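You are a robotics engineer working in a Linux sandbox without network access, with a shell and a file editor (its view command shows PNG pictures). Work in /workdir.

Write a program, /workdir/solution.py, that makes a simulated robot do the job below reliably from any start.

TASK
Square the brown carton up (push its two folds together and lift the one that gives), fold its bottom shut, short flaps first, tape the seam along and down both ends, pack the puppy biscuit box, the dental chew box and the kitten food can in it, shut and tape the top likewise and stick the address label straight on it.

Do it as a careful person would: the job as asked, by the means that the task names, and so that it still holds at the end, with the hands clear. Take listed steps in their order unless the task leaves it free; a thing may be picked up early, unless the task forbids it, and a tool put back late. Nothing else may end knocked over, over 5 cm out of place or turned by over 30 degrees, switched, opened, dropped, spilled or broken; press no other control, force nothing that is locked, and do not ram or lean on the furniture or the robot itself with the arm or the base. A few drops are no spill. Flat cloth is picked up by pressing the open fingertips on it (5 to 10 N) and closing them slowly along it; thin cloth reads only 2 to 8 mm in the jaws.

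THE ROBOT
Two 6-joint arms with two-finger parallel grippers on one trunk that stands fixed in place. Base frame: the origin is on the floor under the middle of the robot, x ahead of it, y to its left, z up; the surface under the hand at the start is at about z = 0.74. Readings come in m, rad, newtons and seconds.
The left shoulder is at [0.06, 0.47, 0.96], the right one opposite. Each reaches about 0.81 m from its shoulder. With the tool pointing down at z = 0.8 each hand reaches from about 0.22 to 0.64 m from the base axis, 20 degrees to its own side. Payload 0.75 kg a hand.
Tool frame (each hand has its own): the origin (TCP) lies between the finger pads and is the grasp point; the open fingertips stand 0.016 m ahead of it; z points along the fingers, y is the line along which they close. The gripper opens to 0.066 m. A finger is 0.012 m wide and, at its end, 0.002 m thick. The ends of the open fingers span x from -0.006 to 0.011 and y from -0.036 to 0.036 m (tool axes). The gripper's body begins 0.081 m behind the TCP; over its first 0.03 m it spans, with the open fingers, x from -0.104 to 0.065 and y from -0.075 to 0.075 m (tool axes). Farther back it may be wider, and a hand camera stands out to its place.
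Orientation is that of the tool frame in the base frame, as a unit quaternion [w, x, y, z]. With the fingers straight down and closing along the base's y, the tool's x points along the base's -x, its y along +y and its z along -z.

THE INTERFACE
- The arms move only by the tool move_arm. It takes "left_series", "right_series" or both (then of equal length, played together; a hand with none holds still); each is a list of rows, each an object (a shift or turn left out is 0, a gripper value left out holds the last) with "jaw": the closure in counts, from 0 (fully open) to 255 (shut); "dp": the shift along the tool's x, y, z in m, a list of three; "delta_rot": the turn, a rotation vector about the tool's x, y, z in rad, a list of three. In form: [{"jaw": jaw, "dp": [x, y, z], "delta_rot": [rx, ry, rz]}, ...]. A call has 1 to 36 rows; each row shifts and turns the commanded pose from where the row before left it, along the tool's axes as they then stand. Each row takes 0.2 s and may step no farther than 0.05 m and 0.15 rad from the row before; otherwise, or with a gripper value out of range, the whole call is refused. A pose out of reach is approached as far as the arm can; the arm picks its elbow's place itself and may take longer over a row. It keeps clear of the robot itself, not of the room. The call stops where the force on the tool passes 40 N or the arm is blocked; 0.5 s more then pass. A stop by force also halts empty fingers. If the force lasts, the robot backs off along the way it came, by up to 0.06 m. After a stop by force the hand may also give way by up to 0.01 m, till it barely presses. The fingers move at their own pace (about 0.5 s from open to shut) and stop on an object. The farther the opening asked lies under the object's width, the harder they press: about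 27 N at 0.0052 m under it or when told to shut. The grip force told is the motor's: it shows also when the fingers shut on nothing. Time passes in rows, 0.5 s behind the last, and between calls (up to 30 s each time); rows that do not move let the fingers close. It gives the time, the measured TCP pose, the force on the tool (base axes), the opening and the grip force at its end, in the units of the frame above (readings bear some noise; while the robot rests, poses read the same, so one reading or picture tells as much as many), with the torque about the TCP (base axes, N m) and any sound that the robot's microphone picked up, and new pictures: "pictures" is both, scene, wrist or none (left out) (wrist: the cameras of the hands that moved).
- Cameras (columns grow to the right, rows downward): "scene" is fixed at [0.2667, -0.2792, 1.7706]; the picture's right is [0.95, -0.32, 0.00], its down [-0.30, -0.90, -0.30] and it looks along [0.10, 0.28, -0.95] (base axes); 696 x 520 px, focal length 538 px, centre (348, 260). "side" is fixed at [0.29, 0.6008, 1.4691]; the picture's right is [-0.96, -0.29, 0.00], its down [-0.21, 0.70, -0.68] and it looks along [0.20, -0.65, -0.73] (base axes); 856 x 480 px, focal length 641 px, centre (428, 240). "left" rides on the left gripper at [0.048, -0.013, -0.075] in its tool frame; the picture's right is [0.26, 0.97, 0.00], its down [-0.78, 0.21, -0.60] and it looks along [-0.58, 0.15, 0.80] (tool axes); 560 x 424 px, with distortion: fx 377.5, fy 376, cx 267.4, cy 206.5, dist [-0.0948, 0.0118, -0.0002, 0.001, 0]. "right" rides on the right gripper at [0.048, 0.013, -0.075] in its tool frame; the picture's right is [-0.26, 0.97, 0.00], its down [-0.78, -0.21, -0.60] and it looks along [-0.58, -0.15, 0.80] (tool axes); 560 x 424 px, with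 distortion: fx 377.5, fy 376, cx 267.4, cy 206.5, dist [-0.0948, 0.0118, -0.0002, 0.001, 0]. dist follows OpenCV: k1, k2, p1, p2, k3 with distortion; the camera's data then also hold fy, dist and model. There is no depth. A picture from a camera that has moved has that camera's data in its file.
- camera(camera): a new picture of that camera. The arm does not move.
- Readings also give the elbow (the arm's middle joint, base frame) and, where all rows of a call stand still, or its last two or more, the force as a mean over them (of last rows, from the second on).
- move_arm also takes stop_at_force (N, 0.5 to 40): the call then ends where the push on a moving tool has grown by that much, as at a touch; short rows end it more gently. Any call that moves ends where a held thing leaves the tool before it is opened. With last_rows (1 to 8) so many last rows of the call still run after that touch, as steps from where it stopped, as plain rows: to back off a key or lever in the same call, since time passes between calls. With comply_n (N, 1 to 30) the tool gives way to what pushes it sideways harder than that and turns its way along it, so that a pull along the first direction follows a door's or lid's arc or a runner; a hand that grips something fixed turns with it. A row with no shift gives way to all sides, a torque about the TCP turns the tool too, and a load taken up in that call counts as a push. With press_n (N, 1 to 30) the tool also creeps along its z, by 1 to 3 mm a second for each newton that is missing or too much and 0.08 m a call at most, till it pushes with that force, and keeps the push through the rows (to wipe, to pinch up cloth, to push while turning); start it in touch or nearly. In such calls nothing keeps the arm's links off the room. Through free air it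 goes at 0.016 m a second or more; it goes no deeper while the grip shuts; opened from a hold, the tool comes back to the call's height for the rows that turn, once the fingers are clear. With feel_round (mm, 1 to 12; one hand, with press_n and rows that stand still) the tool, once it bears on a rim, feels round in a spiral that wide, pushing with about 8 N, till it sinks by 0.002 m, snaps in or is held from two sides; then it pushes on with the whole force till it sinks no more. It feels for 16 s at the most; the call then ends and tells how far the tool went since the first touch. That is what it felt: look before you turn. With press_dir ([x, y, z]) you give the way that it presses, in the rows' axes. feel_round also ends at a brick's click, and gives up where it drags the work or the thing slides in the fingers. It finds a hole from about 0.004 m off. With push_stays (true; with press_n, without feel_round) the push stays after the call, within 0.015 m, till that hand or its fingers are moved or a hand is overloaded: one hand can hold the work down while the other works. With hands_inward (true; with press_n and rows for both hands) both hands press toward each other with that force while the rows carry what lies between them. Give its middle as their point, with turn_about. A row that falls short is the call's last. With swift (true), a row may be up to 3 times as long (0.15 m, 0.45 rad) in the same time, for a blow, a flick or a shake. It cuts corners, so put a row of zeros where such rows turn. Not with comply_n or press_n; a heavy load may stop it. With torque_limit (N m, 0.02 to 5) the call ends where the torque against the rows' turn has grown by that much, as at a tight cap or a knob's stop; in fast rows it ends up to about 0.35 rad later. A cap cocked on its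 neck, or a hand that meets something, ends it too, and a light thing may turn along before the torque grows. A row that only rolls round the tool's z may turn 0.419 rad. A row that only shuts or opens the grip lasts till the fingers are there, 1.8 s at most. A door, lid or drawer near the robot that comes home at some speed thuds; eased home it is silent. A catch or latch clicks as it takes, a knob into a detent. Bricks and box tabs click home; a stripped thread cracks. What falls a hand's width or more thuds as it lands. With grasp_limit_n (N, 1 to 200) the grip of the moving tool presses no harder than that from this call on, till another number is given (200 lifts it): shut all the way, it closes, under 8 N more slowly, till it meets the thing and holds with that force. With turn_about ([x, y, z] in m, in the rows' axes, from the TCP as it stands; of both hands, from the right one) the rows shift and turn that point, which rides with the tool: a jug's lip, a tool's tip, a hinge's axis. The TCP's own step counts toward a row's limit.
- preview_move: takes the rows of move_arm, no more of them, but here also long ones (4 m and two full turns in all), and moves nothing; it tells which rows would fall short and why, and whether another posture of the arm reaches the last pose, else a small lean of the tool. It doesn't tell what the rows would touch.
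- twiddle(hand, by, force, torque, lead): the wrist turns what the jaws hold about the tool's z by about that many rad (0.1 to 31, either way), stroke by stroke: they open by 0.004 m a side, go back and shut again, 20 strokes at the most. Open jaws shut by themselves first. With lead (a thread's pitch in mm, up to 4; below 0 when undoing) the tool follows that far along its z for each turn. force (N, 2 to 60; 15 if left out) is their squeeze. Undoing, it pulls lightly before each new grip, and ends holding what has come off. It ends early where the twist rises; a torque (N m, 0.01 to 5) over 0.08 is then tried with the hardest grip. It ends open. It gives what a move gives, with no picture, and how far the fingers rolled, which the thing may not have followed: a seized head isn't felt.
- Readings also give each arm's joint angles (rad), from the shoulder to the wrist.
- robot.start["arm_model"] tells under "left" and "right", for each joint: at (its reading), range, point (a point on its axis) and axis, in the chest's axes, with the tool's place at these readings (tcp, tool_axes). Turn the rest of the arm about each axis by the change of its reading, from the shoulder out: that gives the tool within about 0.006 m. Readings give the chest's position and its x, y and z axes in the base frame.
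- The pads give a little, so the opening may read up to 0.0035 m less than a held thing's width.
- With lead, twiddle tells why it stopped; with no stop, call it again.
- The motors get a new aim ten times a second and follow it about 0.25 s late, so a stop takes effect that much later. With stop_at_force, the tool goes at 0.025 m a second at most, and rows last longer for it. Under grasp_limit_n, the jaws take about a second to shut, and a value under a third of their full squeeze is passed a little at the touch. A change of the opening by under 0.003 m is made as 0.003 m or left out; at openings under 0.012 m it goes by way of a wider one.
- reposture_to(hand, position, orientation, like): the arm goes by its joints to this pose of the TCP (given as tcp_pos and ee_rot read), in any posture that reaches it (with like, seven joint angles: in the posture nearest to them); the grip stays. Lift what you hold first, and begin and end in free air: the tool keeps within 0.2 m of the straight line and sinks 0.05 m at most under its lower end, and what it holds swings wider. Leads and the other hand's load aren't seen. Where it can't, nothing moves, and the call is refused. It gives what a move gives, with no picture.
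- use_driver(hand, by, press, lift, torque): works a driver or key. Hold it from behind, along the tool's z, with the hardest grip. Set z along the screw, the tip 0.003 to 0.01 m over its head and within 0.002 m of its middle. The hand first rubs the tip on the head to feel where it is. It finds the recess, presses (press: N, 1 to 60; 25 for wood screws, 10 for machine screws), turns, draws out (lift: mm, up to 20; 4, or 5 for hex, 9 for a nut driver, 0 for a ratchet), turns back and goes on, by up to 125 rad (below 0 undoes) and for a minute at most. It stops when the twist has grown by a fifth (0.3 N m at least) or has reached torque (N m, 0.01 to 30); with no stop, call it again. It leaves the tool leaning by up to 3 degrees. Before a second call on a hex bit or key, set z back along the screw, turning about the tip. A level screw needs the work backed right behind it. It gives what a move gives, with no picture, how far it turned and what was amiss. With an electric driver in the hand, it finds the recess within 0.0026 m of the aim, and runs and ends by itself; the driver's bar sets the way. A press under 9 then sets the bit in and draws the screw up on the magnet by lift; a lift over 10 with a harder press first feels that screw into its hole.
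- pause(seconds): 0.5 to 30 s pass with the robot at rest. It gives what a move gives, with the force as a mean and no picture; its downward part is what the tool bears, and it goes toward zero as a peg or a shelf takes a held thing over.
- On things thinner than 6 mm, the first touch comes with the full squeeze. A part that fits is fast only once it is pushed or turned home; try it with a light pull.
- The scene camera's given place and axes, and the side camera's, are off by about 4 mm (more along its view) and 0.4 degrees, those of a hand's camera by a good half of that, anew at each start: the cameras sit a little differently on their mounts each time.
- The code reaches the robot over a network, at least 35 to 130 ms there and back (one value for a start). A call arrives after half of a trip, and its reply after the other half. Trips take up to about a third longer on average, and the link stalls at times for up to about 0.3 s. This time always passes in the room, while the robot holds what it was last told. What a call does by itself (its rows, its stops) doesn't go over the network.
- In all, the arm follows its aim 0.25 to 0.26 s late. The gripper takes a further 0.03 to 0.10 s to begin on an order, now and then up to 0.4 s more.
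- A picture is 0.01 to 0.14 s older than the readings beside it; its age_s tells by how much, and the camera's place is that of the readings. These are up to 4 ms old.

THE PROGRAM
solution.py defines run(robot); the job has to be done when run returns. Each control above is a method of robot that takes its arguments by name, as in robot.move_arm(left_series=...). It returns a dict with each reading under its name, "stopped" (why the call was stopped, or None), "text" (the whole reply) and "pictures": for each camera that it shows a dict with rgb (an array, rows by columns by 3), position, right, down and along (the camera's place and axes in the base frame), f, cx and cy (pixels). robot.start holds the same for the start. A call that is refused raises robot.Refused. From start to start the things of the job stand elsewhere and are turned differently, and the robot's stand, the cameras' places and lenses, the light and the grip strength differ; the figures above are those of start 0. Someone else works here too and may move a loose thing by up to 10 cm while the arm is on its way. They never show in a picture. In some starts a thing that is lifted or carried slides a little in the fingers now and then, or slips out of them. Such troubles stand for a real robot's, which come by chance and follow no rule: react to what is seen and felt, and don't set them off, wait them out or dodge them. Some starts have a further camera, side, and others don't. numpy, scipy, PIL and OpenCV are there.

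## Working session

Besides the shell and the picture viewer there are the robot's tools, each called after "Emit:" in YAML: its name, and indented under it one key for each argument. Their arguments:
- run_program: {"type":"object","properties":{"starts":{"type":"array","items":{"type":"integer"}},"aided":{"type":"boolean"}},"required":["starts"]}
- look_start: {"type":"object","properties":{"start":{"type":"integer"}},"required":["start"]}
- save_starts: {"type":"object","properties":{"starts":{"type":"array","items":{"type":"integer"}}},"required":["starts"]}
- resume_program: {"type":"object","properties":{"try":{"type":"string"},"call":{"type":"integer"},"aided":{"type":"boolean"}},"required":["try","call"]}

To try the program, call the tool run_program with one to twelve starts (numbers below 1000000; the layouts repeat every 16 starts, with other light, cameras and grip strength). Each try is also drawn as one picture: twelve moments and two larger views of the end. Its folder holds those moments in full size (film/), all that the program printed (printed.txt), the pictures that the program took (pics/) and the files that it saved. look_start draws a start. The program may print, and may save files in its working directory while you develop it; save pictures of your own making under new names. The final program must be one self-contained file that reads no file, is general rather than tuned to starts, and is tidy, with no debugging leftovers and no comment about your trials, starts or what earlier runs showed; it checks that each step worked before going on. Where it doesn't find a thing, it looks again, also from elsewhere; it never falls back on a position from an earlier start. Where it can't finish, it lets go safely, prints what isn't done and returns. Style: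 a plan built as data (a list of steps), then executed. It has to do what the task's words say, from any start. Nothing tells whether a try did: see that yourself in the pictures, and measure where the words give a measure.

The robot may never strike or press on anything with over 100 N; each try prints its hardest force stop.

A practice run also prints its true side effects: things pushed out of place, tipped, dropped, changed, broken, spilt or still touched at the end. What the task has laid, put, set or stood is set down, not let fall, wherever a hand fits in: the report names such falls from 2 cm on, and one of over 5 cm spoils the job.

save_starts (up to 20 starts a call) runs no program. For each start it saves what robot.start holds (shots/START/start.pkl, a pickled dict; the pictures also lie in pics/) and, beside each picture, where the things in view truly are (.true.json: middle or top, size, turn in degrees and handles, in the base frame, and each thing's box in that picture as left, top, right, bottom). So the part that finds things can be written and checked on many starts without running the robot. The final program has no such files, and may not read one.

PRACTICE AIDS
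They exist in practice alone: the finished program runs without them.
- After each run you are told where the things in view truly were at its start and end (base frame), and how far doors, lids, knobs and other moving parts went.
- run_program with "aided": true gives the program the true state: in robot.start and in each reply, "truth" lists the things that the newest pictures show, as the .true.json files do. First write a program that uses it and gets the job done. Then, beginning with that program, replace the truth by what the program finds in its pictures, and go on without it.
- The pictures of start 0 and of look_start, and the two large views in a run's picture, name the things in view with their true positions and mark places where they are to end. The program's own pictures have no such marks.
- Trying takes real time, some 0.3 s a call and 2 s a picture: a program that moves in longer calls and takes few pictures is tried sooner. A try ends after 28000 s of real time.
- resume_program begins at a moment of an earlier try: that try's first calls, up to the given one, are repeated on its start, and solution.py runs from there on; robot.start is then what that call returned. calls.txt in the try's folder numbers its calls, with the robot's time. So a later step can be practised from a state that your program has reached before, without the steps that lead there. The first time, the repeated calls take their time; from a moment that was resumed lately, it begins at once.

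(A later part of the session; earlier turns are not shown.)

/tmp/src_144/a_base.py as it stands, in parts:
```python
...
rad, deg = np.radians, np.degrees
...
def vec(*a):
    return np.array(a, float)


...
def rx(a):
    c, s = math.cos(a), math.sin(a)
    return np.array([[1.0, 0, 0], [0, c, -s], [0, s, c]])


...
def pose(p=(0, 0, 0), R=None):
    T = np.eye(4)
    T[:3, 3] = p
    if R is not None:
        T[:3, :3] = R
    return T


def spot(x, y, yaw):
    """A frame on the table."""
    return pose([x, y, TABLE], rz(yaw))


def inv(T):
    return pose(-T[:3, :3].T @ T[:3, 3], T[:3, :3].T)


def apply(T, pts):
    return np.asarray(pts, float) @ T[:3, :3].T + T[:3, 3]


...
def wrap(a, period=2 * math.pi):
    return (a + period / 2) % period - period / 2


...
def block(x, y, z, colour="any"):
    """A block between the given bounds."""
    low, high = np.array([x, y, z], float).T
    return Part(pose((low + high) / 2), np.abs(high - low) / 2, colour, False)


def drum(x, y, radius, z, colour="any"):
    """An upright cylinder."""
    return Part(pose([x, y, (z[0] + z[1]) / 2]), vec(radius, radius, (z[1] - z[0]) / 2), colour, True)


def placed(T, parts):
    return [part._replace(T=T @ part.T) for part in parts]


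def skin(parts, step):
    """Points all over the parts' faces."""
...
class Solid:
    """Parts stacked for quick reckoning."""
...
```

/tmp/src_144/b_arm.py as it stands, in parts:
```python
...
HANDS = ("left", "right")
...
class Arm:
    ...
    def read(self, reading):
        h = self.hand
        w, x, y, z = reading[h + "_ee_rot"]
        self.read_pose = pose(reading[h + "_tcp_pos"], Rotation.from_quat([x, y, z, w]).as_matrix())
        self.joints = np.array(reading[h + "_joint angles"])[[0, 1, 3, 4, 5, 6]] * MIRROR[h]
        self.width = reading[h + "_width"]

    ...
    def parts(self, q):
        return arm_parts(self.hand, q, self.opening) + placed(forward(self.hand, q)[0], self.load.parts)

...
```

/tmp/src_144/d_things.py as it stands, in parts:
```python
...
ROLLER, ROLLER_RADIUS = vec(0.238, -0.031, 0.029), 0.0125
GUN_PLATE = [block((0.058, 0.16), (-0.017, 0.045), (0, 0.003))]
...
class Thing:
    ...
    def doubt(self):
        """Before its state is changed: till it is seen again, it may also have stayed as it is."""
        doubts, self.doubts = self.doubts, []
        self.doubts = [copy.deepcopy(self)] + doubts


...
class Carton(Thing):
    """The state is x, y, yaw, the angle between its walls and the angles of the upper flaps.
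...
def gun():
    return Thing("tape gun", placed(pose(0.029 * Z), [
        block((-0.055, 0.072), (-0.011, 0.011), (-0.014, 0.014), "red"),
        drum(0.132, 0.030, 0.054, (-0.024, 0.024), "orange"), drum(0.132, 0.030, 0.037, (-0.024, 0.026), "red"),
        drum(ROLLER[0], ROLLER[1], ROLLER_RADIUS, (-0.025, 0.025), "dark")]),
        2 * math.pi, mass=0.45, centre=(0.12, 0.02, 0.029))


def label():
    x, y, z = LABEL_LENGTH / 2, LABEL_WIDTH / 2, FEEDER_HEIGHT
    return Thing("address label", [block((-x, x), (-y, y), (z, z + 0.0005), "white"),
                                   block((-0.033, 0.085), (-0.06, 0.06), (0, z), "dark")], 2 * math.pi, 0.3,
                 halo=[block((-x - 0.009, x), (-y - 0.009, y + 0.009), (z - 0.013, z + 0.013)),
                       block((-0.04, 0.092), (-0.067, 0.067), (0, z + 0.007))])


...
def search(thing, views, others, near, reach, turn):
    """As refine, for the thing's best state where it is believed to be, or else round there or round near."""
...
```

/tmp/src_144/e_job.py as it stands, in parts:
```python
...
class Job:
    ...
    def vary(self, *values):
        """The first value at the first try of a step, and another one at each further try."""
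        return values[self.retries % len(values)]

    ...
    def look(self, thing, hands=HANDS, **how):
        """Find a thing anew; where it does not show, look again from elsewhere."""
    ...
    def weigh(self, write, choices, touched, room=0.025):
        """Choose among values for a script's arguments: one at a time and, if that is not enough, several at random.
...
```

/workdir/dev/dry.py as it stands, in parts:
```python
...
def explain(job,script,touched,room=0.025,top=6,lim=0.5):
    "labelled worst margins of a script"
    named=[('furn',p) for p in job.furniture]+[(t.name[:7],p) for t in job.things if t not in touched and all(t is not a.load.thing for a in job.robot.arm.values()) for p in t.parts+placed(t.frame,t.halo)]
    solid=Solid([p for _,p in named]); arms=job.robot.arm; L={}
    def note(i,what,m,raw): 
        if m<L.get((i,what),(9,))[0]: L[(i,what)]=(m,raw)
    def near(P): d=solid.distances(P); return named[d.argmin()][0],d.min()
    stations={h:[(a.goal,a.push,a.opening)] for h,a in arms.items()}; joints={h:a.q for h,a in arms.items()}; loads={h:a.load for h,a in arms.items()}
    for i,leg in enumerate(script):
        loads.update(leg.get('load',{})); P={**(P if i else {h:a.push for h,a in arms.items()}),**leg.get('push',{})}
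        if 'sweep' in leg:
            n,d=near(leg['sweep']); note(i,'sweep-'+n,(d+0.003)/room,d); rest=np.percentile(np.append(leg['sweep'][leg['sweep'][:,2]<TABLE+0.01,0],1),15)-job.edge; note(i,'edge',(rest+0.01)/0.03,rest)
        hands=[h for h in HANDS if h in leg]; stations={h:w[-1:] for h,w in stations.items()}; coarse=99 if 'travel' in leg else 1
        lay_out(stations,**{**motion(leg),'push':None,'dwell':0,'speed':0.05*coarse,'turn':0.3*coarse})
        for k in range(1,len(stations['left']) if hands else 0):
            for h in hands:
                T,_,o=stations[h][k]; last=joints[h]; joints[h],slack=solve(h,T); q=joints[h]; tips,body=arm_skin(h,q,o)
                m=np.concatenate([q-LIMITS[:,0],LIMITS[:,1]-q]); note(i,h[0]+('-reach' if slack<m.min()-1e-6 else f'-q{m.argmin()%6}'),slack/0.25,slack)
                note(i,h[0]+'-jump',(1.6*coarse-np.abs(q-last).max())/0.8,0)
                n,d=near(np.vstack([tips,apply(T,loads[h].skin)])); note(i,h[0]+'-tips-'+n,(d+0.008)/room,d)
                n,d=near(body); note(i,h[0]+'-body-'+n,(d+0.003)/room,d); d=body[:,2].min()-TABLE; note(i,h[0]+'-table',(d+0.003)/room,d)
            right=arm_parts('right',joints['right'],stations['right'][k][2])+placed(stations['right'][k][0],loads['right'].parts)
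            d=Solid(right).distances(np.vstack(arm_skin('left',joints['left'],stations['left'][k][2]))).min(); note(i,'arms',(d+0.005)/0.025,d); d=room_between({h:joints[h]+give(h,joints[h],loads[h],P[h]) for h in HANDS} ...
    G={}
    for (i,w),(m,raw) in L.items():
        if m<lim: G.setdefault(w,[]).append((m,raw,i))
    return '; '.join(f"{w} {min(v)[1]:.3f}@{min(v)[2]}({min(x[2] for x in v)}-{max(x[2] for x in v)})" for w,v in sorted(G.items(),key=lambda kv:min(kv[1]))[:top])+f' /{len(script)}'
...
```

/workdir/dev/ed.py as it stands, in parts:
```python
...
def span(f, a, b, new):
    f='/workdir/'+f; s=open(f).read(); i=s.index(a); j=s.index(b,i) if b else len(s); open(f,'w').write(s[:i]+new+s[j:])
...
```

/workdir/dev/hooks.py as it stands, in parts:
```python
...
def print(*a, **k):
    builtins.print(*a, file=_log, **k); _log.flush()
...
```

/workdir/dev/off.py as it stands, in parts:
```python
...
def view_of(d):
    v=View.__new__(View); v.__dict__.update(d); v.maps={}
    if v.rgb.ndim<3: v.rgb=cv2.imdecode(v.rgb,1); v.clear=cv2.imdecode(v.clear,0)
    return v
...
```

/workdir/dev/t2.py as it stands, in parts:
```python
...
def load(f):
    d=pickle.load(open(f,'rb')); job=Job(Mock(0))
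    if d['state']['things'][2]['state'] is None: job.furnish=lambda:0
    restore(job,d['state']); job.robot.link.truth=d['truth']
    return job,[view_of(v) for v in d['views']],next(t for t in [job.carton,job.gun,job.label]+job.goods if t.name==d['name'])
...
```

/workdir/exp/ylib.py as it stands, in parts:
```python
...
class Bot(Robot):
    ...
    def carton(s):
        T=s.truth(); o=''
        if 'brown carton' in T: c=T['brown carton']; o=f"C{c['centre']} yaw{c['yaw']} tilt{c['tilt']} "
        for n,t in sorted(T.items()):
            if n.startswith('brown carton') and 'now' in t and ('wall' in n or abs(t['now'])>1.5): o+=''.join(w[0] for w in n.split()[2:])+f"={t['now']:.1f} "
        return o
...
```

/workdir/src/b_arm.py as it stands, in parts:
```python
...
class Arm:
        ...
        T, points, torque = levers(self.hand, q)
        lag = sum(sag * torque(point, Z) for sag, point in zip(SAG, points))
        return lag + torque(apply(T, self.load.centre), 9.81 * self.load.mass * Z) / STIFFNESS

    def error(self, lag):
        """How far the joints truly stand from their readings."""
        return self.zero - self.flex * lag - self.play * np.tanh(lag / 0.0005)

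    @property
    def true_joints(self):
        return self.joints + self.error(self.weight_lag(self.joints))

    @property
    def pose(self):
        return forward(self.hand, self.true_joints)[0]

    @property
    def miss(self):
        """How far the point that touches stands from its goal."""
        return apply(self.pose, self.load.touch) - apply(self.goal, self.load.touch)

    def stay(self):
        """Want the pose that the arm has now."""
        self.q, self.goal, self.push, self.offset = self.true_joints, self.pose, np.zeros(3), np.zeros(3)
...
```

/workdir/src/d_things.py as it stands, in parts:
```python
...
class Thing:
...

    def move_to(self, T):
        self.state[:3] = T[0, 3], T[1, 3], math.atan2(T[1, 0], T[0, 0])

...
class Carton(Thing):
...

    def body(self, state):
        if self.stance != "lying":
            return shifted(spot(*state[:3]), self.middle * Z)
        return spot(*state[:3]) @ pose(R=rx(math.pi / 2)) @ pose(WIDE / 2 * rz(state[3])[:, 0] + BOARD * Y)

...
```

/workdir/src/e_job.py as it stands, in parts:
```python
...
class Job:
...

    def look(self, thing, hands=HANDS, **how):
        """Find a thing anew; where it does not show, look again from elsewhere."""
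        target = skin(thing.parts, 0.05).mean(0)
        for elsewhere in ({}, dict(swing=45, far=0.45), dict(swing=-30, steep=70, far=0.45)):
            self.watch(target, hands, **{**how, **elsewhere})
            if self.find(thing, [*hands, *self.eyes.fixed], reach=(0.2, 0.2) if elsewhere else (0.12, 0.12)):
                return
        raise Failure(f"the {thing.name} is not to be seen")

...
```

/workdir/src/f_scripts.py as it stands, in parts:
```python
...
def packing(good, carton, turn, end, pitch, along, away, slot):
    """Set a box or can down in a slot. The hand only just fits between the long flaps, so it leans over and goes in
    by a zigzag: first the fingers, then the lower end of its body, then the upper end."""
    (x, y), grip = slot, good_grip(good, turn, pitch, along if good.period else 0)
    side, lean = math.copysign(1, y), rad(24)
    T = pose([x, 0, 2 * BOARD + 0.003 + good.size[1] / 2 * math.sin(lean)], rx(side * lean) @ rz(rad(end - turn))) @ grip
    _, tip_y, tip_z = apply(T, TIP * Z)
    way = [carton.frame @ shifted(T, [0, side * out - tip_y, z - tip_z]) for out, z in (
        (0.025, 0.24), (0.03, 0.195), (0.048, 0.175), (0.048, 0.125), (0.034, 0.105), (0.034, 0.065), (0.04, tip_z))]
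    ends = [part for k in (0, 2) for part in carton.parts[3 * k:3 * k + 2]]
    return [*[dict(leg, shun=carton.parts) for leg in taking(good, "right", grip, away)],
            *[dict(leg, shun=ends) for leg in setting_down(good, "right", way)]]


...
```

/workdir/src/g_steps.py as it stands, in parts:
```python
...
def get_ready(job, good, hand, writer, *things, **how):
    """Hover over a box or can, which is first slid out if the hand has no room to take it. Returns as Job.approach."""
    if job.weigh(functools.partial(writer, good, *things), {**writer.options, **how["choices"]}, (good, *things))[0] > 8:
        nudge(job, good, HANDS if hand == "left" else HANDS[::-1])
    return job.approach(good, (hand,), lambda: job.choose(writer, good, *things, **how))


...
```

```bash
cd /workdir; sed -n '/^def gun/,/^def label/p' src/d_things.py; grep -n "GUN_PLATE\|ROLLER" src/d_things.py | head; sed -n '/^def search/,/^def locate/p' src/d_things.py; sed -n '/^class Good/,/^class Carton/p' src/d_things.py; ls runs/144_start305/ runs/144_start305/film | head -60 | tr '\n' ' '
```

```text
def gun():
    return Thing("tape gun", placed(pose(0.029 * Z), [
        block((-0.055, 0.072), (-0.011, 0.011), (-0.014, 0.014), "red"),
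        drum(0.132, 0.030, 0.054, (-0.024, 0.024), "orange"), drum(0.132, 0.030, 0.037, (-0.024, 0.026), "red"),
        drum(ROLLER[0], ROLLER[1], ROLLER_RADIUS, (-0.025, 0.025), "dark")]),
        2 * math.pi, mass=0.45, centre=(0.12, 0.02, 0.029))


def label():
8:ROLLER, ROLLER_RADIUS = vec(0.238, -0.031, 0.029), 0.0125
9:GUN_PLATE = [block((0.058, 0.16), (-0.017, 0.045), (0, 0.003))]
148:        drum(ROLLER[0], ROLLER[1], ROLLER_RADIUS, (-0.025, 0.025), "dark")]),
def search(thing, views, others, near, reach, turn):
    """As refine, for the thing's best state where it is believed to be, or else round there or round near."""
    found = [] if near is not None else [refine(thing, thing.state, views, others)]
    if found and found[0][2] >= thing.sure + 0.12:
        return found[0]

    def credible(state, _, quality):
        """Another place has to show the thing clearly better, and very well where something else is believed to be."""
        if found and found[0][2] >= thing.sure and np.linalg.norm((state - found[0][0])[:2]) > 0.05:
            return quality > max(found[0][2] + 0.15, 0.65)
        return quality > 0.7 or all(other.distances(skin(thing.shape(state), 0.02)).min() > -0.01 for other in others)

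    rivals = [refine(thing, state, views, others)
              for state in likely_states(thing, thing.state if near is None else near, views, reach, turn)]
    return max(found + [rival for rival in rivals if credible(*rival)] or [(None, -math.inf, 0)],
               key=lambda result: result[1])


def locate(thing, views, others, near=None, reach=(0.12, 0.12), turn=0.6):
class Good(Thing):
    """A box or a can that is to be packed, if it can be, at the slot (x, y) of the carton."""

    def __init__(self, name, size, colour, slot):
        (x, y, z), self.size, self.colour, self.slot = vec(*size) / 2, vec(*size), colour, slot
        if x == y:
            super().__init__(name, [drum(0, 0, x, (0, 1.3 * z), colour), drum(0, 0, x, (1.3 * z, 2 * z))], 0, 0.55)
        elif x == z:
            super().__init__(name, placed(pose(z * Z, rx(math.pi / 2)), [drum(0, 0, x, (-y, y), colour)]), math.pi)
        else:
            super().__init__(name, [block((-x, x), (-y, y), (0, 2 * z), colour)], math.pi)

    def fall(self, T, lift):
        """It may have landed on its side; a can then points any way."""
        super().fall(T, lift)
        for turn in (0,) if self.period else (-1, 0, 1):
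            self.doubts.append(Good(self.name, self.size[[0, 2, 1]], self.colour, self.slot))
            self.doubts[-1].state, self.doubts[-1].lift = self.state + turn * Z, lift


class Carton(Thing):
runs/144_start305/: calls.txt film film.png grip146.pkl grip459.pkl log.txt look102.pkl look112.pkl look131.pkl look133.pkl look151.pkl look179.pkl look184.pkl look208.pkl look212.pkl look222.pkl look224.pkl look236.pkl look243.pkl look247.pkl look249.pkl look263.pkl look265.pkl look275.pkl look288.pkl look293.pkl look297.pkl look299.pkl look30.pkl look313.pkl look315.pkl look32.pkl look325.pkl look338.pkl look343.pkl look347.pkl look349.pkl look363.pkl look365.pkl look375.pkl look388.pkl look393.pkl look40.pkl look404.pkl look413.pkl look423.pkl look43.pkl look444.pkl look446.pkl look464.pkl look482.pkl look489.pkl look496.pkl look498.pkl look501.pkl look505.pkl look509.pkl look513.pkl look518.pkl 
```

```bash
cd /workdir; sed -n 305,330p runs/132_start22/log.txt | cut -c1-170; sed -n 462,470p runs/144_start305/calls.txt | cut -c1-200; cat dev/v2.py | head -20; python3 dev/v2.py 144_start305/look464@01 144_start305/look482@01 144_start305/look489@01
```

```text
  see[439] brown carton q0.70/1 [376,-136] [-26,90,90,90,90,90] err[6,3,1] 0.3 | C[334,-218,792] y154 t90 wall=89 bt=90 ft=90 lt=90 rt=90 
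  CHECK FAILED
  plan taking_the_gun 0.0 
  see[441] tape gun q0.79/1 [327,-594] 18 err[7,0] -0.6 z0.769 t0
   .[442] r[390,-573,788] m[-2,1,3] F[1,-1,2] w46 C[334,-218,792] y154 t90 wall=89 bt=90 ft=90 lt=90 rt=90  
   .[443] r[390,-573,748] m[-1,0,1] F[-2,1,2] w46 C[334,-218,792] y154 t90 wall=89 bt=90 ft=90 lt=90 rt=90  
   .[444] r[390,-573,748] m[1,-1,1] F[-3,1,4] w22 C[334,-218,792] y154 t90 wall=89 bt=90 ft=90 lt=90 rt=90  
   .[445] r[390,-573,758] m[1,-1,2] F[2,0,-7] w22 C[334,-218,792] y154 t90 wall=89 bt=90 ft=90 lt=90 rt=90  
   MOVED [446] red tape gun [403,-550,778]->[402,-568,769]
   TXT 446 stopped in row 9 (right hand): the held thing left the tool; the commanded pose is now the measured one
   .[446] r[394,-576,795] m[0,0,0] F[2,0,-3] w0 C[334,-218,792] y154 t90 wall=89 bt=90 ft=90 lt=90 rt=90  
Trouble, trying to tape the top: a move was stopped (stopped in row 9 (right hand): the held thing left the tool; the commanded pose is now the measured one).
   .[447]  C[334,-218,792] y154 t90 wall=89 bt=90 ft=90 lt=90 rt=90  
   .[448]  C[334,-218,792] y154 t90 wall=89 bt=90 ft=90 lt=90 rt=90  
   .[449] l[217,61,989] m[2,-2,9] F[0,0,-2] w66 r[375,-581,838] m[2,-1,4] F[1,1,-2] w0 C[334,-218,792] y154 t90 wall=89 bt=90 ft=90 lt=90 rt=90  
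  see[451] brown carton q0.69/1 [377,-136] [-25,90,90,90,90,90] err[7,3,1] 1.1 | C[334,-218,792] y154 t90 wall=89 bt=90 ft=90 lt=90 rt=90 
  see[458] brown carton q0.63/1 [378,-136] [-25,90,90,90,90,90] err[8,3,1] 1.1 | C[334,-218,792] y154 t90 wall=89 bt=90 ft=90 lt=90 rb=90 rt=90 
STEP 13 take the address label [458] t=1038.2
  see[462] address labe q0.80/1 [534,67] 8 err[5,5] 0.1 z0.815 t0
  plan labelling 0.0 
  see[464] address labe q0.77/1 [535,65] 9 err[6,3] 1.1 z0.815 t0
   .[465] l[460,53,815] m[-1,1,0] F[-2,4,2] w30 C[334,-218,792] y154 t90 wall=89 bt=90 ft=90 lt=90 rt=90  
   .[467] l[396,42,955] m[0,0,2] F[1,-1,-2] w0 C[334,-218,792] y154 t90 wall=89 bt=90 ft=90 lt=90 rt=90  
STEP 14 stick the label on [470] t=1061.3
   .[472] l[360,-82,936] m[-1,-1,0] F[0,-1,1] w0 C[334,-218,792] y154 t90 wall=89 bt=90 ft=90 lt=90 rt=90  
   .[473] l[354,-79,860] m[0,0,0] F[0,1,3] w0 C[334,-218,792] y154 t90 wall=89 bt=90 ft=90 lt=90 rt=90  
462 962.2 s move_arm
463 962.3 s camera
464 962.4 s camera
465 965.2 s move_arm
466 967.4 s move_arm
467 968.8 s move_arm
468 971.0 s move_arm
469 972.4 s move_arm
470 973.8 s move_arm
exec(open('/workdir/dev/off.py').read())
ims=[]
for f in sys.argv[1:]:
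    f,_,ks=f.partition('@'); d=pickle.load(open('/workdir/runs/'+f+'.pkl','rb')); V=[view_of(v) for v in d['views']]
    ims+=[cv2.resize(V[int(k)].rgb[...,::-1],(520,390)) for k in ks or '0']
sheet(ims,3)
```

View /workdir/v/m.png

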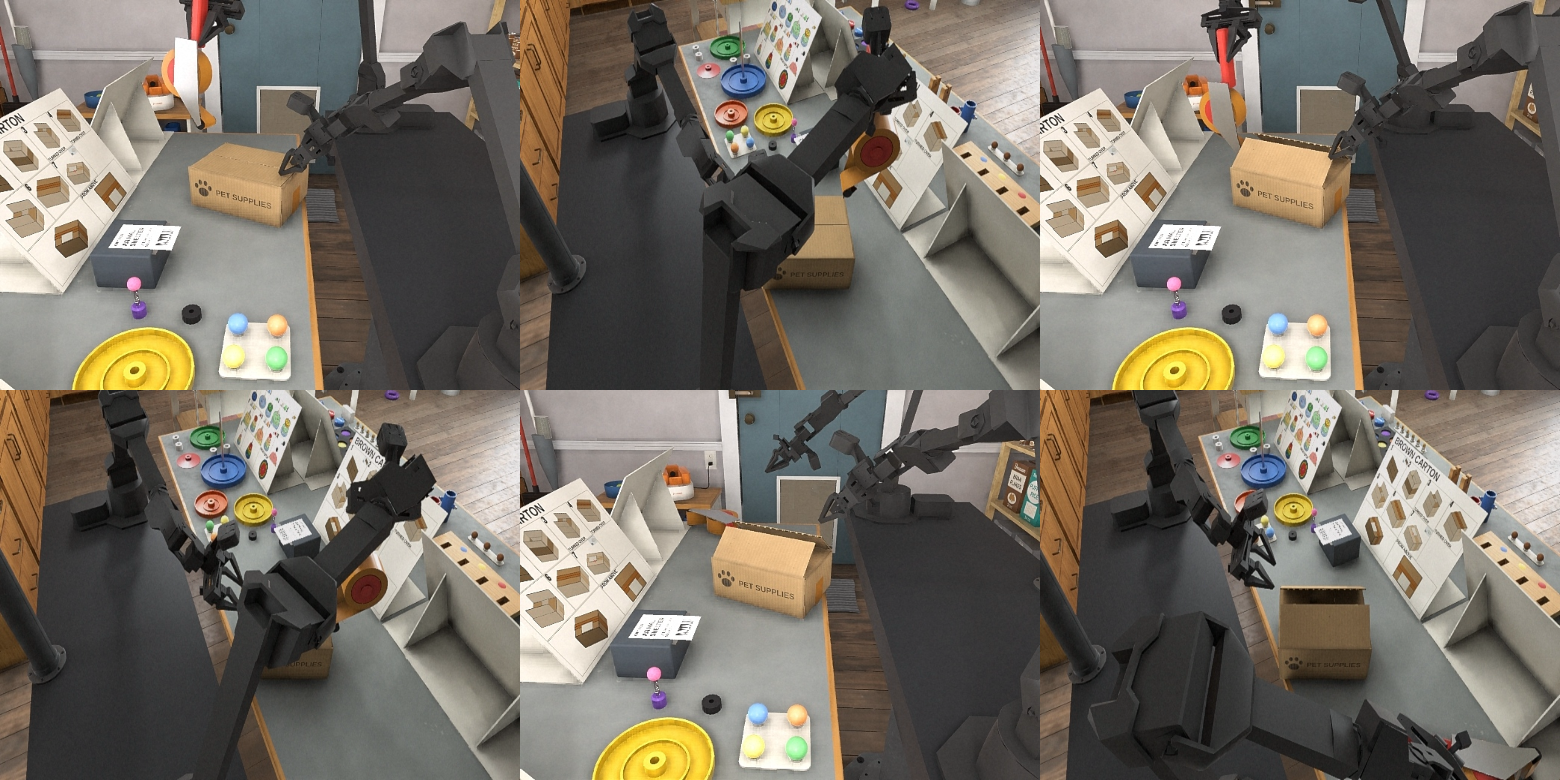

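```bash
cd /workdir; sed -n 165,252p runs/144_start310/log.txt | cut -c1-150 | sed -E 's/ C\[.*//'
```

```text
   .[239] l[340,-40,825] m[1,1,3] F[-1,0,-2] w64
  see[243] brown carton q0.82/1 [396,-233] [1,90,0,0,-1,1] err[8,3,1] 1.0 |
  plan packing 0.0 
  plan packing 0.0 
  see[245] puppy biscui q0.82/1 [341,-41] 0 err[9,2] 0.4 z0.759 t0
   MOVED [246] puppy biscuit box [332,-43,759]->[280,-87,759]
   .[246] r[341,-41,810] m[-3,1,0] F[0,1,1] w66
   .[247] r[341,-41,787] m[1,-2,0] F[0,1,2] w66
   .[248] r[341,-41,765] m[2,-2,15] F[-6,-10,23] w66
Trouble, trying to pack the puppy biscuit box: something is in the way of the puppy biscuit box.
   .[249] 
   .[250] 
   .[251] l[236,109,1180] m[2,1,-1] F[-2,2,-2] w64 r[343,-43,860] m[-1,1,2] F[0,-1,-2] w66
  see[253] brown carton q0.82/1 [397,-233] [1,90,0,0,1,2] err[9,3,1] 1.0 |
  see[259] brown carton q0.76/1 [397,-234] [1,90,-1,0,2,0] err[9,2,1] 0.9 |
  CHECK FAILED
  see[263] puppy biscui q0.73/9 [286,-84] 2 err[6,2] 1.0 z0.759 t0
  see[267] brown carton q0.83/1 [397,-234] [1,90,0,0,1,1] err[9,2,1] 1.4 |
  plan packing 1.8 away:(0, 0.025)
  plan packing 1.4 away:(0, 0.025)
  see[269] puppy biscui q0.80/1 [289,-85] 2 err[9,1] 0.9 z0.759 t0
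   TXT 270 stopped in row 4 (right hand): the force on the tool passed its limit at 48 N (the readings are from after the stop); the commanded pose is
   .[270] r[288,-74,845] m[0,0,0] F[0,0,1] w66
Trouble, trying to pack the puppy biscuit box: a move was stopped (stopped in row 4 (right hand): the force on the tool passed its limit at 48 N (the 
   .[271] 
   .[272] 
   .[273] l[231,107,1185] m[-2,2,8] F[-1,2,-3] w64 r[288,-74,935] m[1,1,9] F[0,1,-2] w66
  see[275] brown carton q0.81/1 [397,-233] [1,90,0,-3,1,2] err[9,3,1] 1.1 |
  see[283] brown carton q0.79/1 [399,-233] [1,90,0,0,-1,-1] err[11,3,1] 0.8 |
  CHECK FAILED
  see[287] puppy biscui q0.75/3 [287,-84] 2 err[7,2] 1.4 z0.759 t0
  see[291] brown carton q0.83/1 [397,-233] [1,90,1,-1,0,1] err[9,3,1] 1.2 |
  plan packing 3.9 pitch:10 along:-0.015 away:(0, 0.025)
  plan packing 3.4 away:(0, 0.025)
  see[293] puppy biscui q0.78/1 [290,-85] 2 err[10,1] 0.8 z0.759 t0
   TXT 294 stopped in row 4 (right hand): the force on the tool passed its limit at 52 N (the readings are from after the stop); the commanded pose is
   .[294] r[285,-75,845] m[0,0,0] F[-1,-2,0] w66
Trouble, trying to pack the puppy biscuit box: a move was stopped (stopped in row 4 (right hand): the force on the tool passed its limit at 52 N (the 
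   .[295] 
   .[296] 
   .[297] l[234,106,1185] m[-1,1,8] F[-1,3,-2] w64 r[285,-75,945] m[1,3,10] F[2,0,-1] w66
  see[299] brown carton q0.79/1 [397,-231] [1,90,0,-3,0,2] err[8,4,1] 0.8 |
  see[307] brown carton q0.81/1 [399,-232] [1,90,0,0,-1,0] err[10,3,1] 0.7 |
  CHECK FAILED
  see[311] puppy biscui q0.80/3 [286,-84] 2 err[6,2] 0.8 z0.759 t0
  see[315] brown carton q0.84/1 [397,-232] [1,90,0,0,0,1] err[8,4,1] 1.3 |
  plan packing 4.2 away:(0, 0.025)
  plan packing 3.6 away:(0, 0.025)
  see[317] puppy biscui q0.81/1 [289,-85] 2 err[9,1] 0.7 z0.759 t0
   TXT 318 stopped in row 4 (right hand): the force on the tool passed its limit at 49 N (the readings are from after the stop); the commanded pose is
   .[318] r[289,-75,845] m[0,0,0] F[0,0,0] w66
Trouble, trying to pack the puppy biscuit box: a move was stopped (stopped in row 4 (right hand): the force on the tool passed its limit at 49 N (the 
   .[319] 
   .[320] 
   .[321] l[234,106,1183] m[2,1,8] F[-1,3,-2] w64 r[289,-75,945] m[1,1,9] F[0,0,-2] w66
  see[323] brown carton q0.80/1 [397,-232] [1,90,0,-4,0,2] err[8,3,1] 1.0 |
  see[331] brown carton q0.79/1 [399,-233] [1,90,0,0,-1,-1] err[10,3,1] 1.1 |
  CHECK FAILED
  see[335] puppy biscui q0.85/3 [286,-83] 2 err[6,3] 1.1 z0.759 t0
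  see[339] brown carton q0.84/1 [397,-233] [1,90,-1,0,1,0] err[8,2,1] 1.2 |
  plan packing 2.2 along:-0.015 away:(0, 0.025)
  plan packing 1.7 along:-0.015 away:(0, 0.025)
  see[342] puppy biscui q0.76/1 [290,-86] 2 err[10,0] 0.8 z0.759 t0
   TXT 343 stopped in row 4 (right hand): the force on the tool passed its limit at 48 N (the readings are from after the stop); the commanded pose is
   .[343] r[281,-72,865] m[0,0,0] F[0,-1,0] w66
Trouble, trying to pack the puppy biscuit box: a move was stopped (stopped in row 4 (right hand): the force on the tool passed its limit at 48 N (the 
   .[344] 
   .[345] 
   .[346] l[238,107,1184] m[0,1,7] F[-2,3,-4] w64 r[281,-72,935] m[1,2,10] F[1,0,-1] w66
  see[348] brown carton q0.83/1 [398,-227] [2,90,0,-2,0,1] err[8,5,1] 0.8 |
  see[356] brown carton q0.80/1 [400,-229] [2,90,0,-1,-1,-1] err[10,3,1] 1.1 |
  CHECK FAILED
  see[360] puppy biscui q0.81/3 [286,-85] 2 err[6,1] 1.3 z0.759 t0
  see[364] brown carton q0.83/1 [399,-230] [2,90,0,-2,1,1] err[9,2,1] 1.2 |
  plan packing 9.5 pitch:10 along:-0.015 away:(0, 0.025)
  plan nudging 0.4 heading:420 far:0.06 roll:180 lean:15
  plan nudging 0.4 heading:420 far:0.06 roll:180 lean:15
  see[366] puppy biscui q0.73/1 [287,-84] 2 err[7,2] 0.8 z0.759 t0
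   .[367] r[287,-84,793] m[0,0,0] F[0,1,2] w30
   .[368] r[287,-84,776] m[-1,-1,4] F[0,1,16] w20
   .[369] r[287,-84,776] m[-1,-1,5] F[-2,0,1] w20
   MOVED [370] puppy biscuit box [280,-86,759]->[307,-40,759]
   .[370] r[317,-32,848] m[0,2,8] F[0,0,-1] w20
  see[374] puppy biscui q0.57/1 [314,-33] 3 err[7,7] 0.6 z0.759 t0
  plan packing 0.0 
  see[376] puppy biscui q0.81/1 [316,-39] 1 err[9,1] -0.5 z0.759 t0
   .[377] r[316,-39,810] m[-1,-1,-3] F[0,0,1] w66
   .[378] r[316,-39,787] m[0,0,3] F[0,0,2] w66
```

```bash
cd /workdir; grep -n "halo" src/*.py dev/dry.py dev/hooks.py dev/why.py | cut -c1-170; sed -n '/^def label/,/^def [a-k]/p' src/d_things.py | head -20; sed -n '/^def likely_states/,/^def search/p' src/d_things.py; sed -n '/^class Part\|^Part/,/^class Solid/p' src/a_base.py; grep -n "gun()" src/*.py dev/*.py | head; cat dev/why.py
```

```text
src/d_things.py:19:    Its halo is room round its thin parts that the hands keep out of.
src/d_things.py:22:    def __init__(self, name, parts, period, sure=0.45, mass=0.1, centre=(0, 0, 0.02), halo=()):
src/d_things.py:25:        self.doubts, self.halo = [], halo
src/d_things.py:156:                 halo=[block((-x - 0.009, x), (-y - 0.009, y + 0.009), (z - 0.013, z + 0.013)),
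src/e_job.py:165:        halos = [part for thing in self.things if thing not in touched for part in placed(thing.frame, thing.halo)]
src/e_job.py:166:        solid, arms = Solid(self.furniture + halos + self.parts(*touched)), self.robot.arm
dev/dry.py:40:    named=[('furn',p) for p in job.furniture]+[(t.name[:7],p) for t in job.things if t not in touched and all(t is not a.load.thing for a in job.robot.arm.v
dev/hooks.py:92:    return dict(things=[{k: v for k, v in t.__dict__.items() if k not in ('own', 'doubts', 'halo')} for t in [job.carton, job.gun, job.label] + job.goods]
dev/hooks.py:95:    for t, d in zip([job.carton, job.gun, job.label] + job.goods, S['things']): t.__dict__.update({k: v for k, v in d.items() if k not in ('slot', 'sure',
def label():
    x, y, z = LABEL_LENGTH / 2, LABEL_WIDTH / 2, FEEDER_HEIGHT
    return Thing("address label", [block((-x, x), (-y, y), (z, z + 0.0005), "white"),
                                   block((-0.033, 0.085), (-0.06, 0.06), (0, z), "dark")], 2 * math.pi, 0.3,
                 halo=[block((-x - 0.009, x), (-y - 0.009, y + 0.009), (z - 0.013, z + 0.013)),
                       block((-0.04, 0.092), (-0.067, 0.067), (0, z + 0.007))])


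def outline(solid, eye):
    """Points along the parts' edges: the part's number, and the point and the edge's direction in its frame."""
    step, found = np.clip(solid.half.max() / 12, 0.004, 0.009), []
    for k, half in enumerate(solid.half):
        edges = []
        if solid.round[k]:
            angles = np.linspace(0, 2 * math.pi, math.ceil(2 * math.pi * half[0] / step), endpoint=False)
            ring = np.column_stack([np.cos(angles), np.sin(angles), 0 * angles])
            edges += [((ring + up * Z) * half, np.cross(Z, ring)) for up in (-1, 1)]
            x, y, _ = apply(inv(solid.T[k]), eye)
            flank = math.acos(min(1, half[0] / math.hypot(x, y)))
            lines = [(2, rz(math.atan2(y, x) + side * flank)[:, 0]) for side in (-1, 1)]
def likely_states(thing, state, views, reach, turn):
    """A few states within a reach and a turn of a state, at which the pictures show the thing's colours."""
    parts = coloured(placed(inv(spot(*state[:3])), thing.shape(state)))
    points = np.random.default_rng(0).permutation(skin(parts, 0.02))[:24]
    colour = "+".join(sorted({part.colour for part in parts})).replace("+white", "")
    places = np.array(list(itertools.product(*(np.arange(c - r, c + r, 0.012) for c, r in zip(state, reach)), [TABLE])))
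    span = min(2 * turn, thing.period)
    yaws = state[2] + span * np.linspace(-0.5, 0.5, math.ceil(span / 0.4) + 1)
    scores = np.array([showing(views, colour, places[:, None] + points @ rz(yaw).T) for yaw in yaws])
    states = [state, *itertools.chain(*thing.variants(state))]
    for _ in range(12):
        k, n = np.unravel_index(scores.argmax(), scores.shape)
        states.append(np.concatenate([places[n, :2], [yaws[k]], state[3:]]))
        scores[max(k - 1, 0):k + 2, np.linalg.norm(places - places[n], axis=1) < 0.045] = -1
    score, spread = silhouetting(thing, views, state), thing.spread * np.where(np.arange(len(state)) == 3, 5, 2.5)
    for steps, keep in ((30, 6), (100, 4)):
        found, states = sorted((climb(score, state, spread, steps) for state in states), key=lambda pair: -pair[0]), []
        for _, state in found:
            if len(states) < keep and all((np.abs(state - other) > 1.5 * spread).any() for other in states):
                states.append(state)
    return states


def best_views(views, parts, count=5):
    """The pictures that show the most of some parts."""
    points = skin(parts, 0.03)

    def shown(view):
        depth = (points - view.T[:3, 3]) @ view.T[:3, 2]
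        return (sample(view.clear, view.project(points)[None])[0] * (depth > 0.02) / np.maximum(depth, 0.3)).sum()

    return sorted(views, key=shown, reverse=True)[:count]


def refine(thing, state, views, others):
    """The thing's best state near a state, how strongly the pictures speak for it and how well it fits."""
    views = best_views(views, thing.shape(state))
    if thing.variants(state):
        state = fit(thing.shape, state, thing.spread, views, others, ((1, 2.5), (0.3, 1.0)))
        for k in range(len(thing.variants(state))):
            state = max([state] + thing.variants(state)[k], key=lambda s: agreement(thing.shape, s, views, others))
    state = fit(thing.shape, state, thing.spread, views, others)
    return (state, *agreement(thing.shape, state, views, others))


def search(thing, views, others, near, reach, turn):
Part = namedtuple("Part", "T half colour round")


def block(x, y, z, colour="any"):
    """A block between the given bounds."""
    low, high = np.array([x, y, z], float).T
    return Part(pose((low + high) / 2), np.abs(high - low) / 2, colour, False)


def drum(x, y, radius, z, colour="any"):
    """An upright cylinder."""
    return Part(pose([x, y, (z[0] + z[1]) / 2]), vec(radius, radius, (z[1] - z[0]) / 2), colour, True)


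def placed(T, parts):
    return [part._replace(T=T @ part.T) for part in parts]


def skin(parts, step):
    """Points all over the parts' faces."""
    points = []
    for part in parts:
        grid = np.stack(np.meshgrid(*[np.linspace(-1, 1, math.ceil(2 * h / step) + 1) for h in part.half]), -1)
        grid = grid[np.abs(grid).max(-1) == 1]
        if part.round:
            grid[:, :2] /= np.maximum(np.linalg.norm(grid[:, :2], axis=1, keepdims=True), 1)
        points.append(apply(part.T, grid * part.half))
    return np.vstack(points)


class Solid:
src/d_things.py:144:def gun():
src/e_job.py:59:        self.carton, self.gun, self.label = Carton(), gun(), label()
dev/g3.py:3:own=gun().own; shape=lambda s: placed(tool@inv(gun_grip(*s)),own)
dev/g4.py:2:own=gun().own
dev/l1.py:5:    job=Job.__new__(Job); things=[Carton(),gun(),label()]+[Good("puppy biscuit box", (0.105, 0.052, 0.038), "orange+white", (0.0, -0.05)),Good("dental chew box", (0.08, 0.045, 0.032), "green+white", (0.036, 0.05)),Good("kitten food can", (0.056, 0.056, 0.038), "purple+white", (-0.043, 0.05))]
dev/t1.py:6:    jobs=[(c,vec(0.43,-0.1,rad(90),rad(178),0,0,0,0),(0.15,0.2),0.6),(gun(),vec(0.38,-0.45,0),(0.15,0.2),0.8),(label(),vec(0.55,0.12,0),(0.12,0.2),0.6)]+[(g,vec(0.42,0.12,0),(0.2,0.25),4) for g in G]
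"""helpers: job = at(run, call) restores a snapshot into a mock job"""
import sys,os; argv=sys.argv; sys.argv=['x']; __name__='why'
exec(open('/workdir/dev/dry.py').read())
_h=open('/workdir/dev/hooks.py').read(); exec(_h[_h.index('def restore'):_h.index('KEEP, FIRST')])
def at(run,key):
    S=pickle.load(open(f'/workdir/runs/{run}/state.pkl','rb'))
    if isinstance(key,str) and key[0]=='l': S=pickle.load(open(f'/workdir/runs/{run}/look{key[1:]}.pkl','rb'))['state']
    else: S=S[key]
    m=Mock(int(run.split('start')[1])%16); job=Job(m); restore(job,S)
    for h in HANDS: m.T[h]=job.robot.arm[h].sent
    return job
```

```bash
cd /workdir; cat > /tmp/e4.py <<'EOF'
import sys; sys.path.insert(0,'dev'); from ed import *
# bounds
sub(D,'''    def move_to(self, T):
''','''    @property
    def bounds(self):
        return placed(self.frame, self.halo)

    def move_to(self, T):
''')
sub(D,'''    def body(self, state):
''','''    @property
    def bounds(self):
        """One block round the standing carton, whose thin boards would slip between the points of a hand's skin."""
        points = apply(inv(self.frame), skin(self.parts, 0.1))
        return [] if self.stance == "lying" else placed(self.frame, [block(*zip(points.min(0), points.max(0)))])

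    def body(self, state):
''')
sub(E,'for part in placed(thing.frame, thing.halo)]','for part in thing.bounds]')
sub('dev/dry.py','t.parts+placed(t.frame,t.halo)','t.parts+t.bounds')
sub(F,'dict(leg, shun=carton.parts) for leg in taking','dict(leg, shun=bounds) for leg in taking')
sub(F,'''    ends = [part for k in (0, 2) for part in carton.parts[3 * k:3 * k + 2]]
''','''    bounds, ends = carton.bounds, [part for k in (0, 2) for part in carton.parts[3 * k:3 * k + 2]]
''')
sub(G,'''    if job.weigh(functools.partial(writer, good, *things), {**writer.options, **how["choices"]}, (good, *things))[0] > 8:
''','''    cost, _ = job.weigh(functools.partial(writer, good, *things), {**writer.options, **how["choices"]}, (good, *things))
    if cost > job.vary(8, 3, 1):
''')
# gun
span(D,'def gun():','def label():','''class Gun(Thing):
    """The tape gun. It lies on its plate, unless a fall has flipped it."""

    def __init__(self):
        super().__init__("tape gun", placed(pose(0.029 * Z), [
            block((-0.055, 0.072), (-0.011, 0.011), (-0.014, 0.014), "red"),
            drum(0.132, 0.030, 0.054, (-0.024, 0.024), "orange"), drum(0.132, 0.030, 0.037, (-0.024, 0.026), "red"),
            drum(ROLLER[0], ROLLER[1], ROLLER_RADIUS, (-0.025, 0.025), "dark")]),
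            2 * math.pi, mass=0.45, centre=(0.12, 0.02, 0.029))
        self.flipped = False

    def shape(self, state):
        if self.flipped:
            return placed(spot(*state[:3]) @ pose(0.052 * Z, rx(math.pi)), self.own + GUN_PLATE)
        return super().shape(state)

    def fall(self, T, lift):
        super().fall(T, 0)
        self.doubt()
        self.flipped = not self.flipped


''')
sub(E,'Carton(), gun(), label()','Carton(), Gun(), label()')
sub(E,'def look(self, thing, hands=HANDS, **how):','def look(self, thing, hands=HANDS, turn=0.6, **how):')
sub(E,'reach=(0.2, 0.2) if elsewhere else (0.12, 0.12)):','reach=(0.2, 0.2) if elsewhere else (0.12, 0.12), turn=turn):')
EOF
python3 /tmp/e4.py; cat > /tmp/f1.py <<'EOF'
exec(open('/workdir/dev/off.py').read())
import time
for n in (498,501,505,509,513,525):
    d=pickle.load(open(f'/workdir/runs/144_start305/look{n}.pkl','rb')); V=[view_of(v) for v in d['views']]
    t=d['truth'].get('red tape gun')
    c=Carton(); c.__dict__.update({k:v for k,v in d['state']['things'][0].items()})
    g=Gun(); g.state=vec(0.38,-0.537,0.07); g.fall(spot(0.47,-0.40,0.5),0)
    t0=time.time(); res=[(x.flipped,*search(x,V,[Solid(c.parts)],None,(0.12,0.12),4)) for x in [g]+g.doubts]
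    print(n,len(V),t and (t['handles'],t['yaw'],t['tilt']),round(time.time()-t0))
    for f,s,a,q in res: print('   ',f,s if s is None else (s[:2].round(3),round(deg(wrap(s[2],2*math.pi)))),round(a,1),round(q,2))
EOF
python3 /tmp/f1.py; python3 dev/v2.py 144_start305/look498@0 144_start305/look505@0 144_start305/look509@0
```

```text
498 1 ([[0.519, -0.443, 0.761]], -42.0, 176) 1
    True (array([ 0.516, -0.437]), -37) 59.0 0.71
    False (array([ 0.636, -0.412]), -117) 3.6 0.35
    False (array([ 0.489, -0.618]), 20) 0.1 0.3
501 1 ([[0.521, -0.439, 0.761]], -42.0, 176) 0
    True (array([ 0.523, -0.431]), -41) 48.6 0.55
    False (array([ 0.461, -0.367]), 54) -3.0 0.0
    False (array([ 0.343, -0.54 ]), -25) -1.8 0.19
505 3 ([[0.523, -0.437, 0.761]], -42.0, 175) 2
    True (array([ 0.524, -0.432]), -40) 157.1 0.52
    False (array([ 0.524, -0.428]), -66) -23.8 0.26
    False (array([ 0.335, -0.527]), -88) -33.1 0.09
509 3 ([[0.523, -0.436, 0.761]], -43.0, 175) 1
    True (array([ 0.52 , -0.432]), -38) 151.8 0.59
    False (array([ 0.514, -0.437]), -61) 13.4 0.33
    False (array([ 0.521, -0.43 ]), -65) 14.9 0.33
513 3 ([[0.523, -0.436, 0.761]], -43.0, 176) 1
    True (array([ 0.522, -0.429]), -39) 194.1 0.56
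    False (array([ 0.332, -0.637]), -88) -15.0 0.1
    False (array([ 0.333, -0.597]), -88) -23.4 0.08
525 1 ([[0.527, -0.43, 0.761]], -43.0, 175) 1
    True (array([ 0.532, -0.419]), -43) 33.1 0.44
    False (array([ 0.472, -0.392]), 29) -11.7 0.04
    False (array([ 0.341, -0.537]), -20) -8.4 0.04
```

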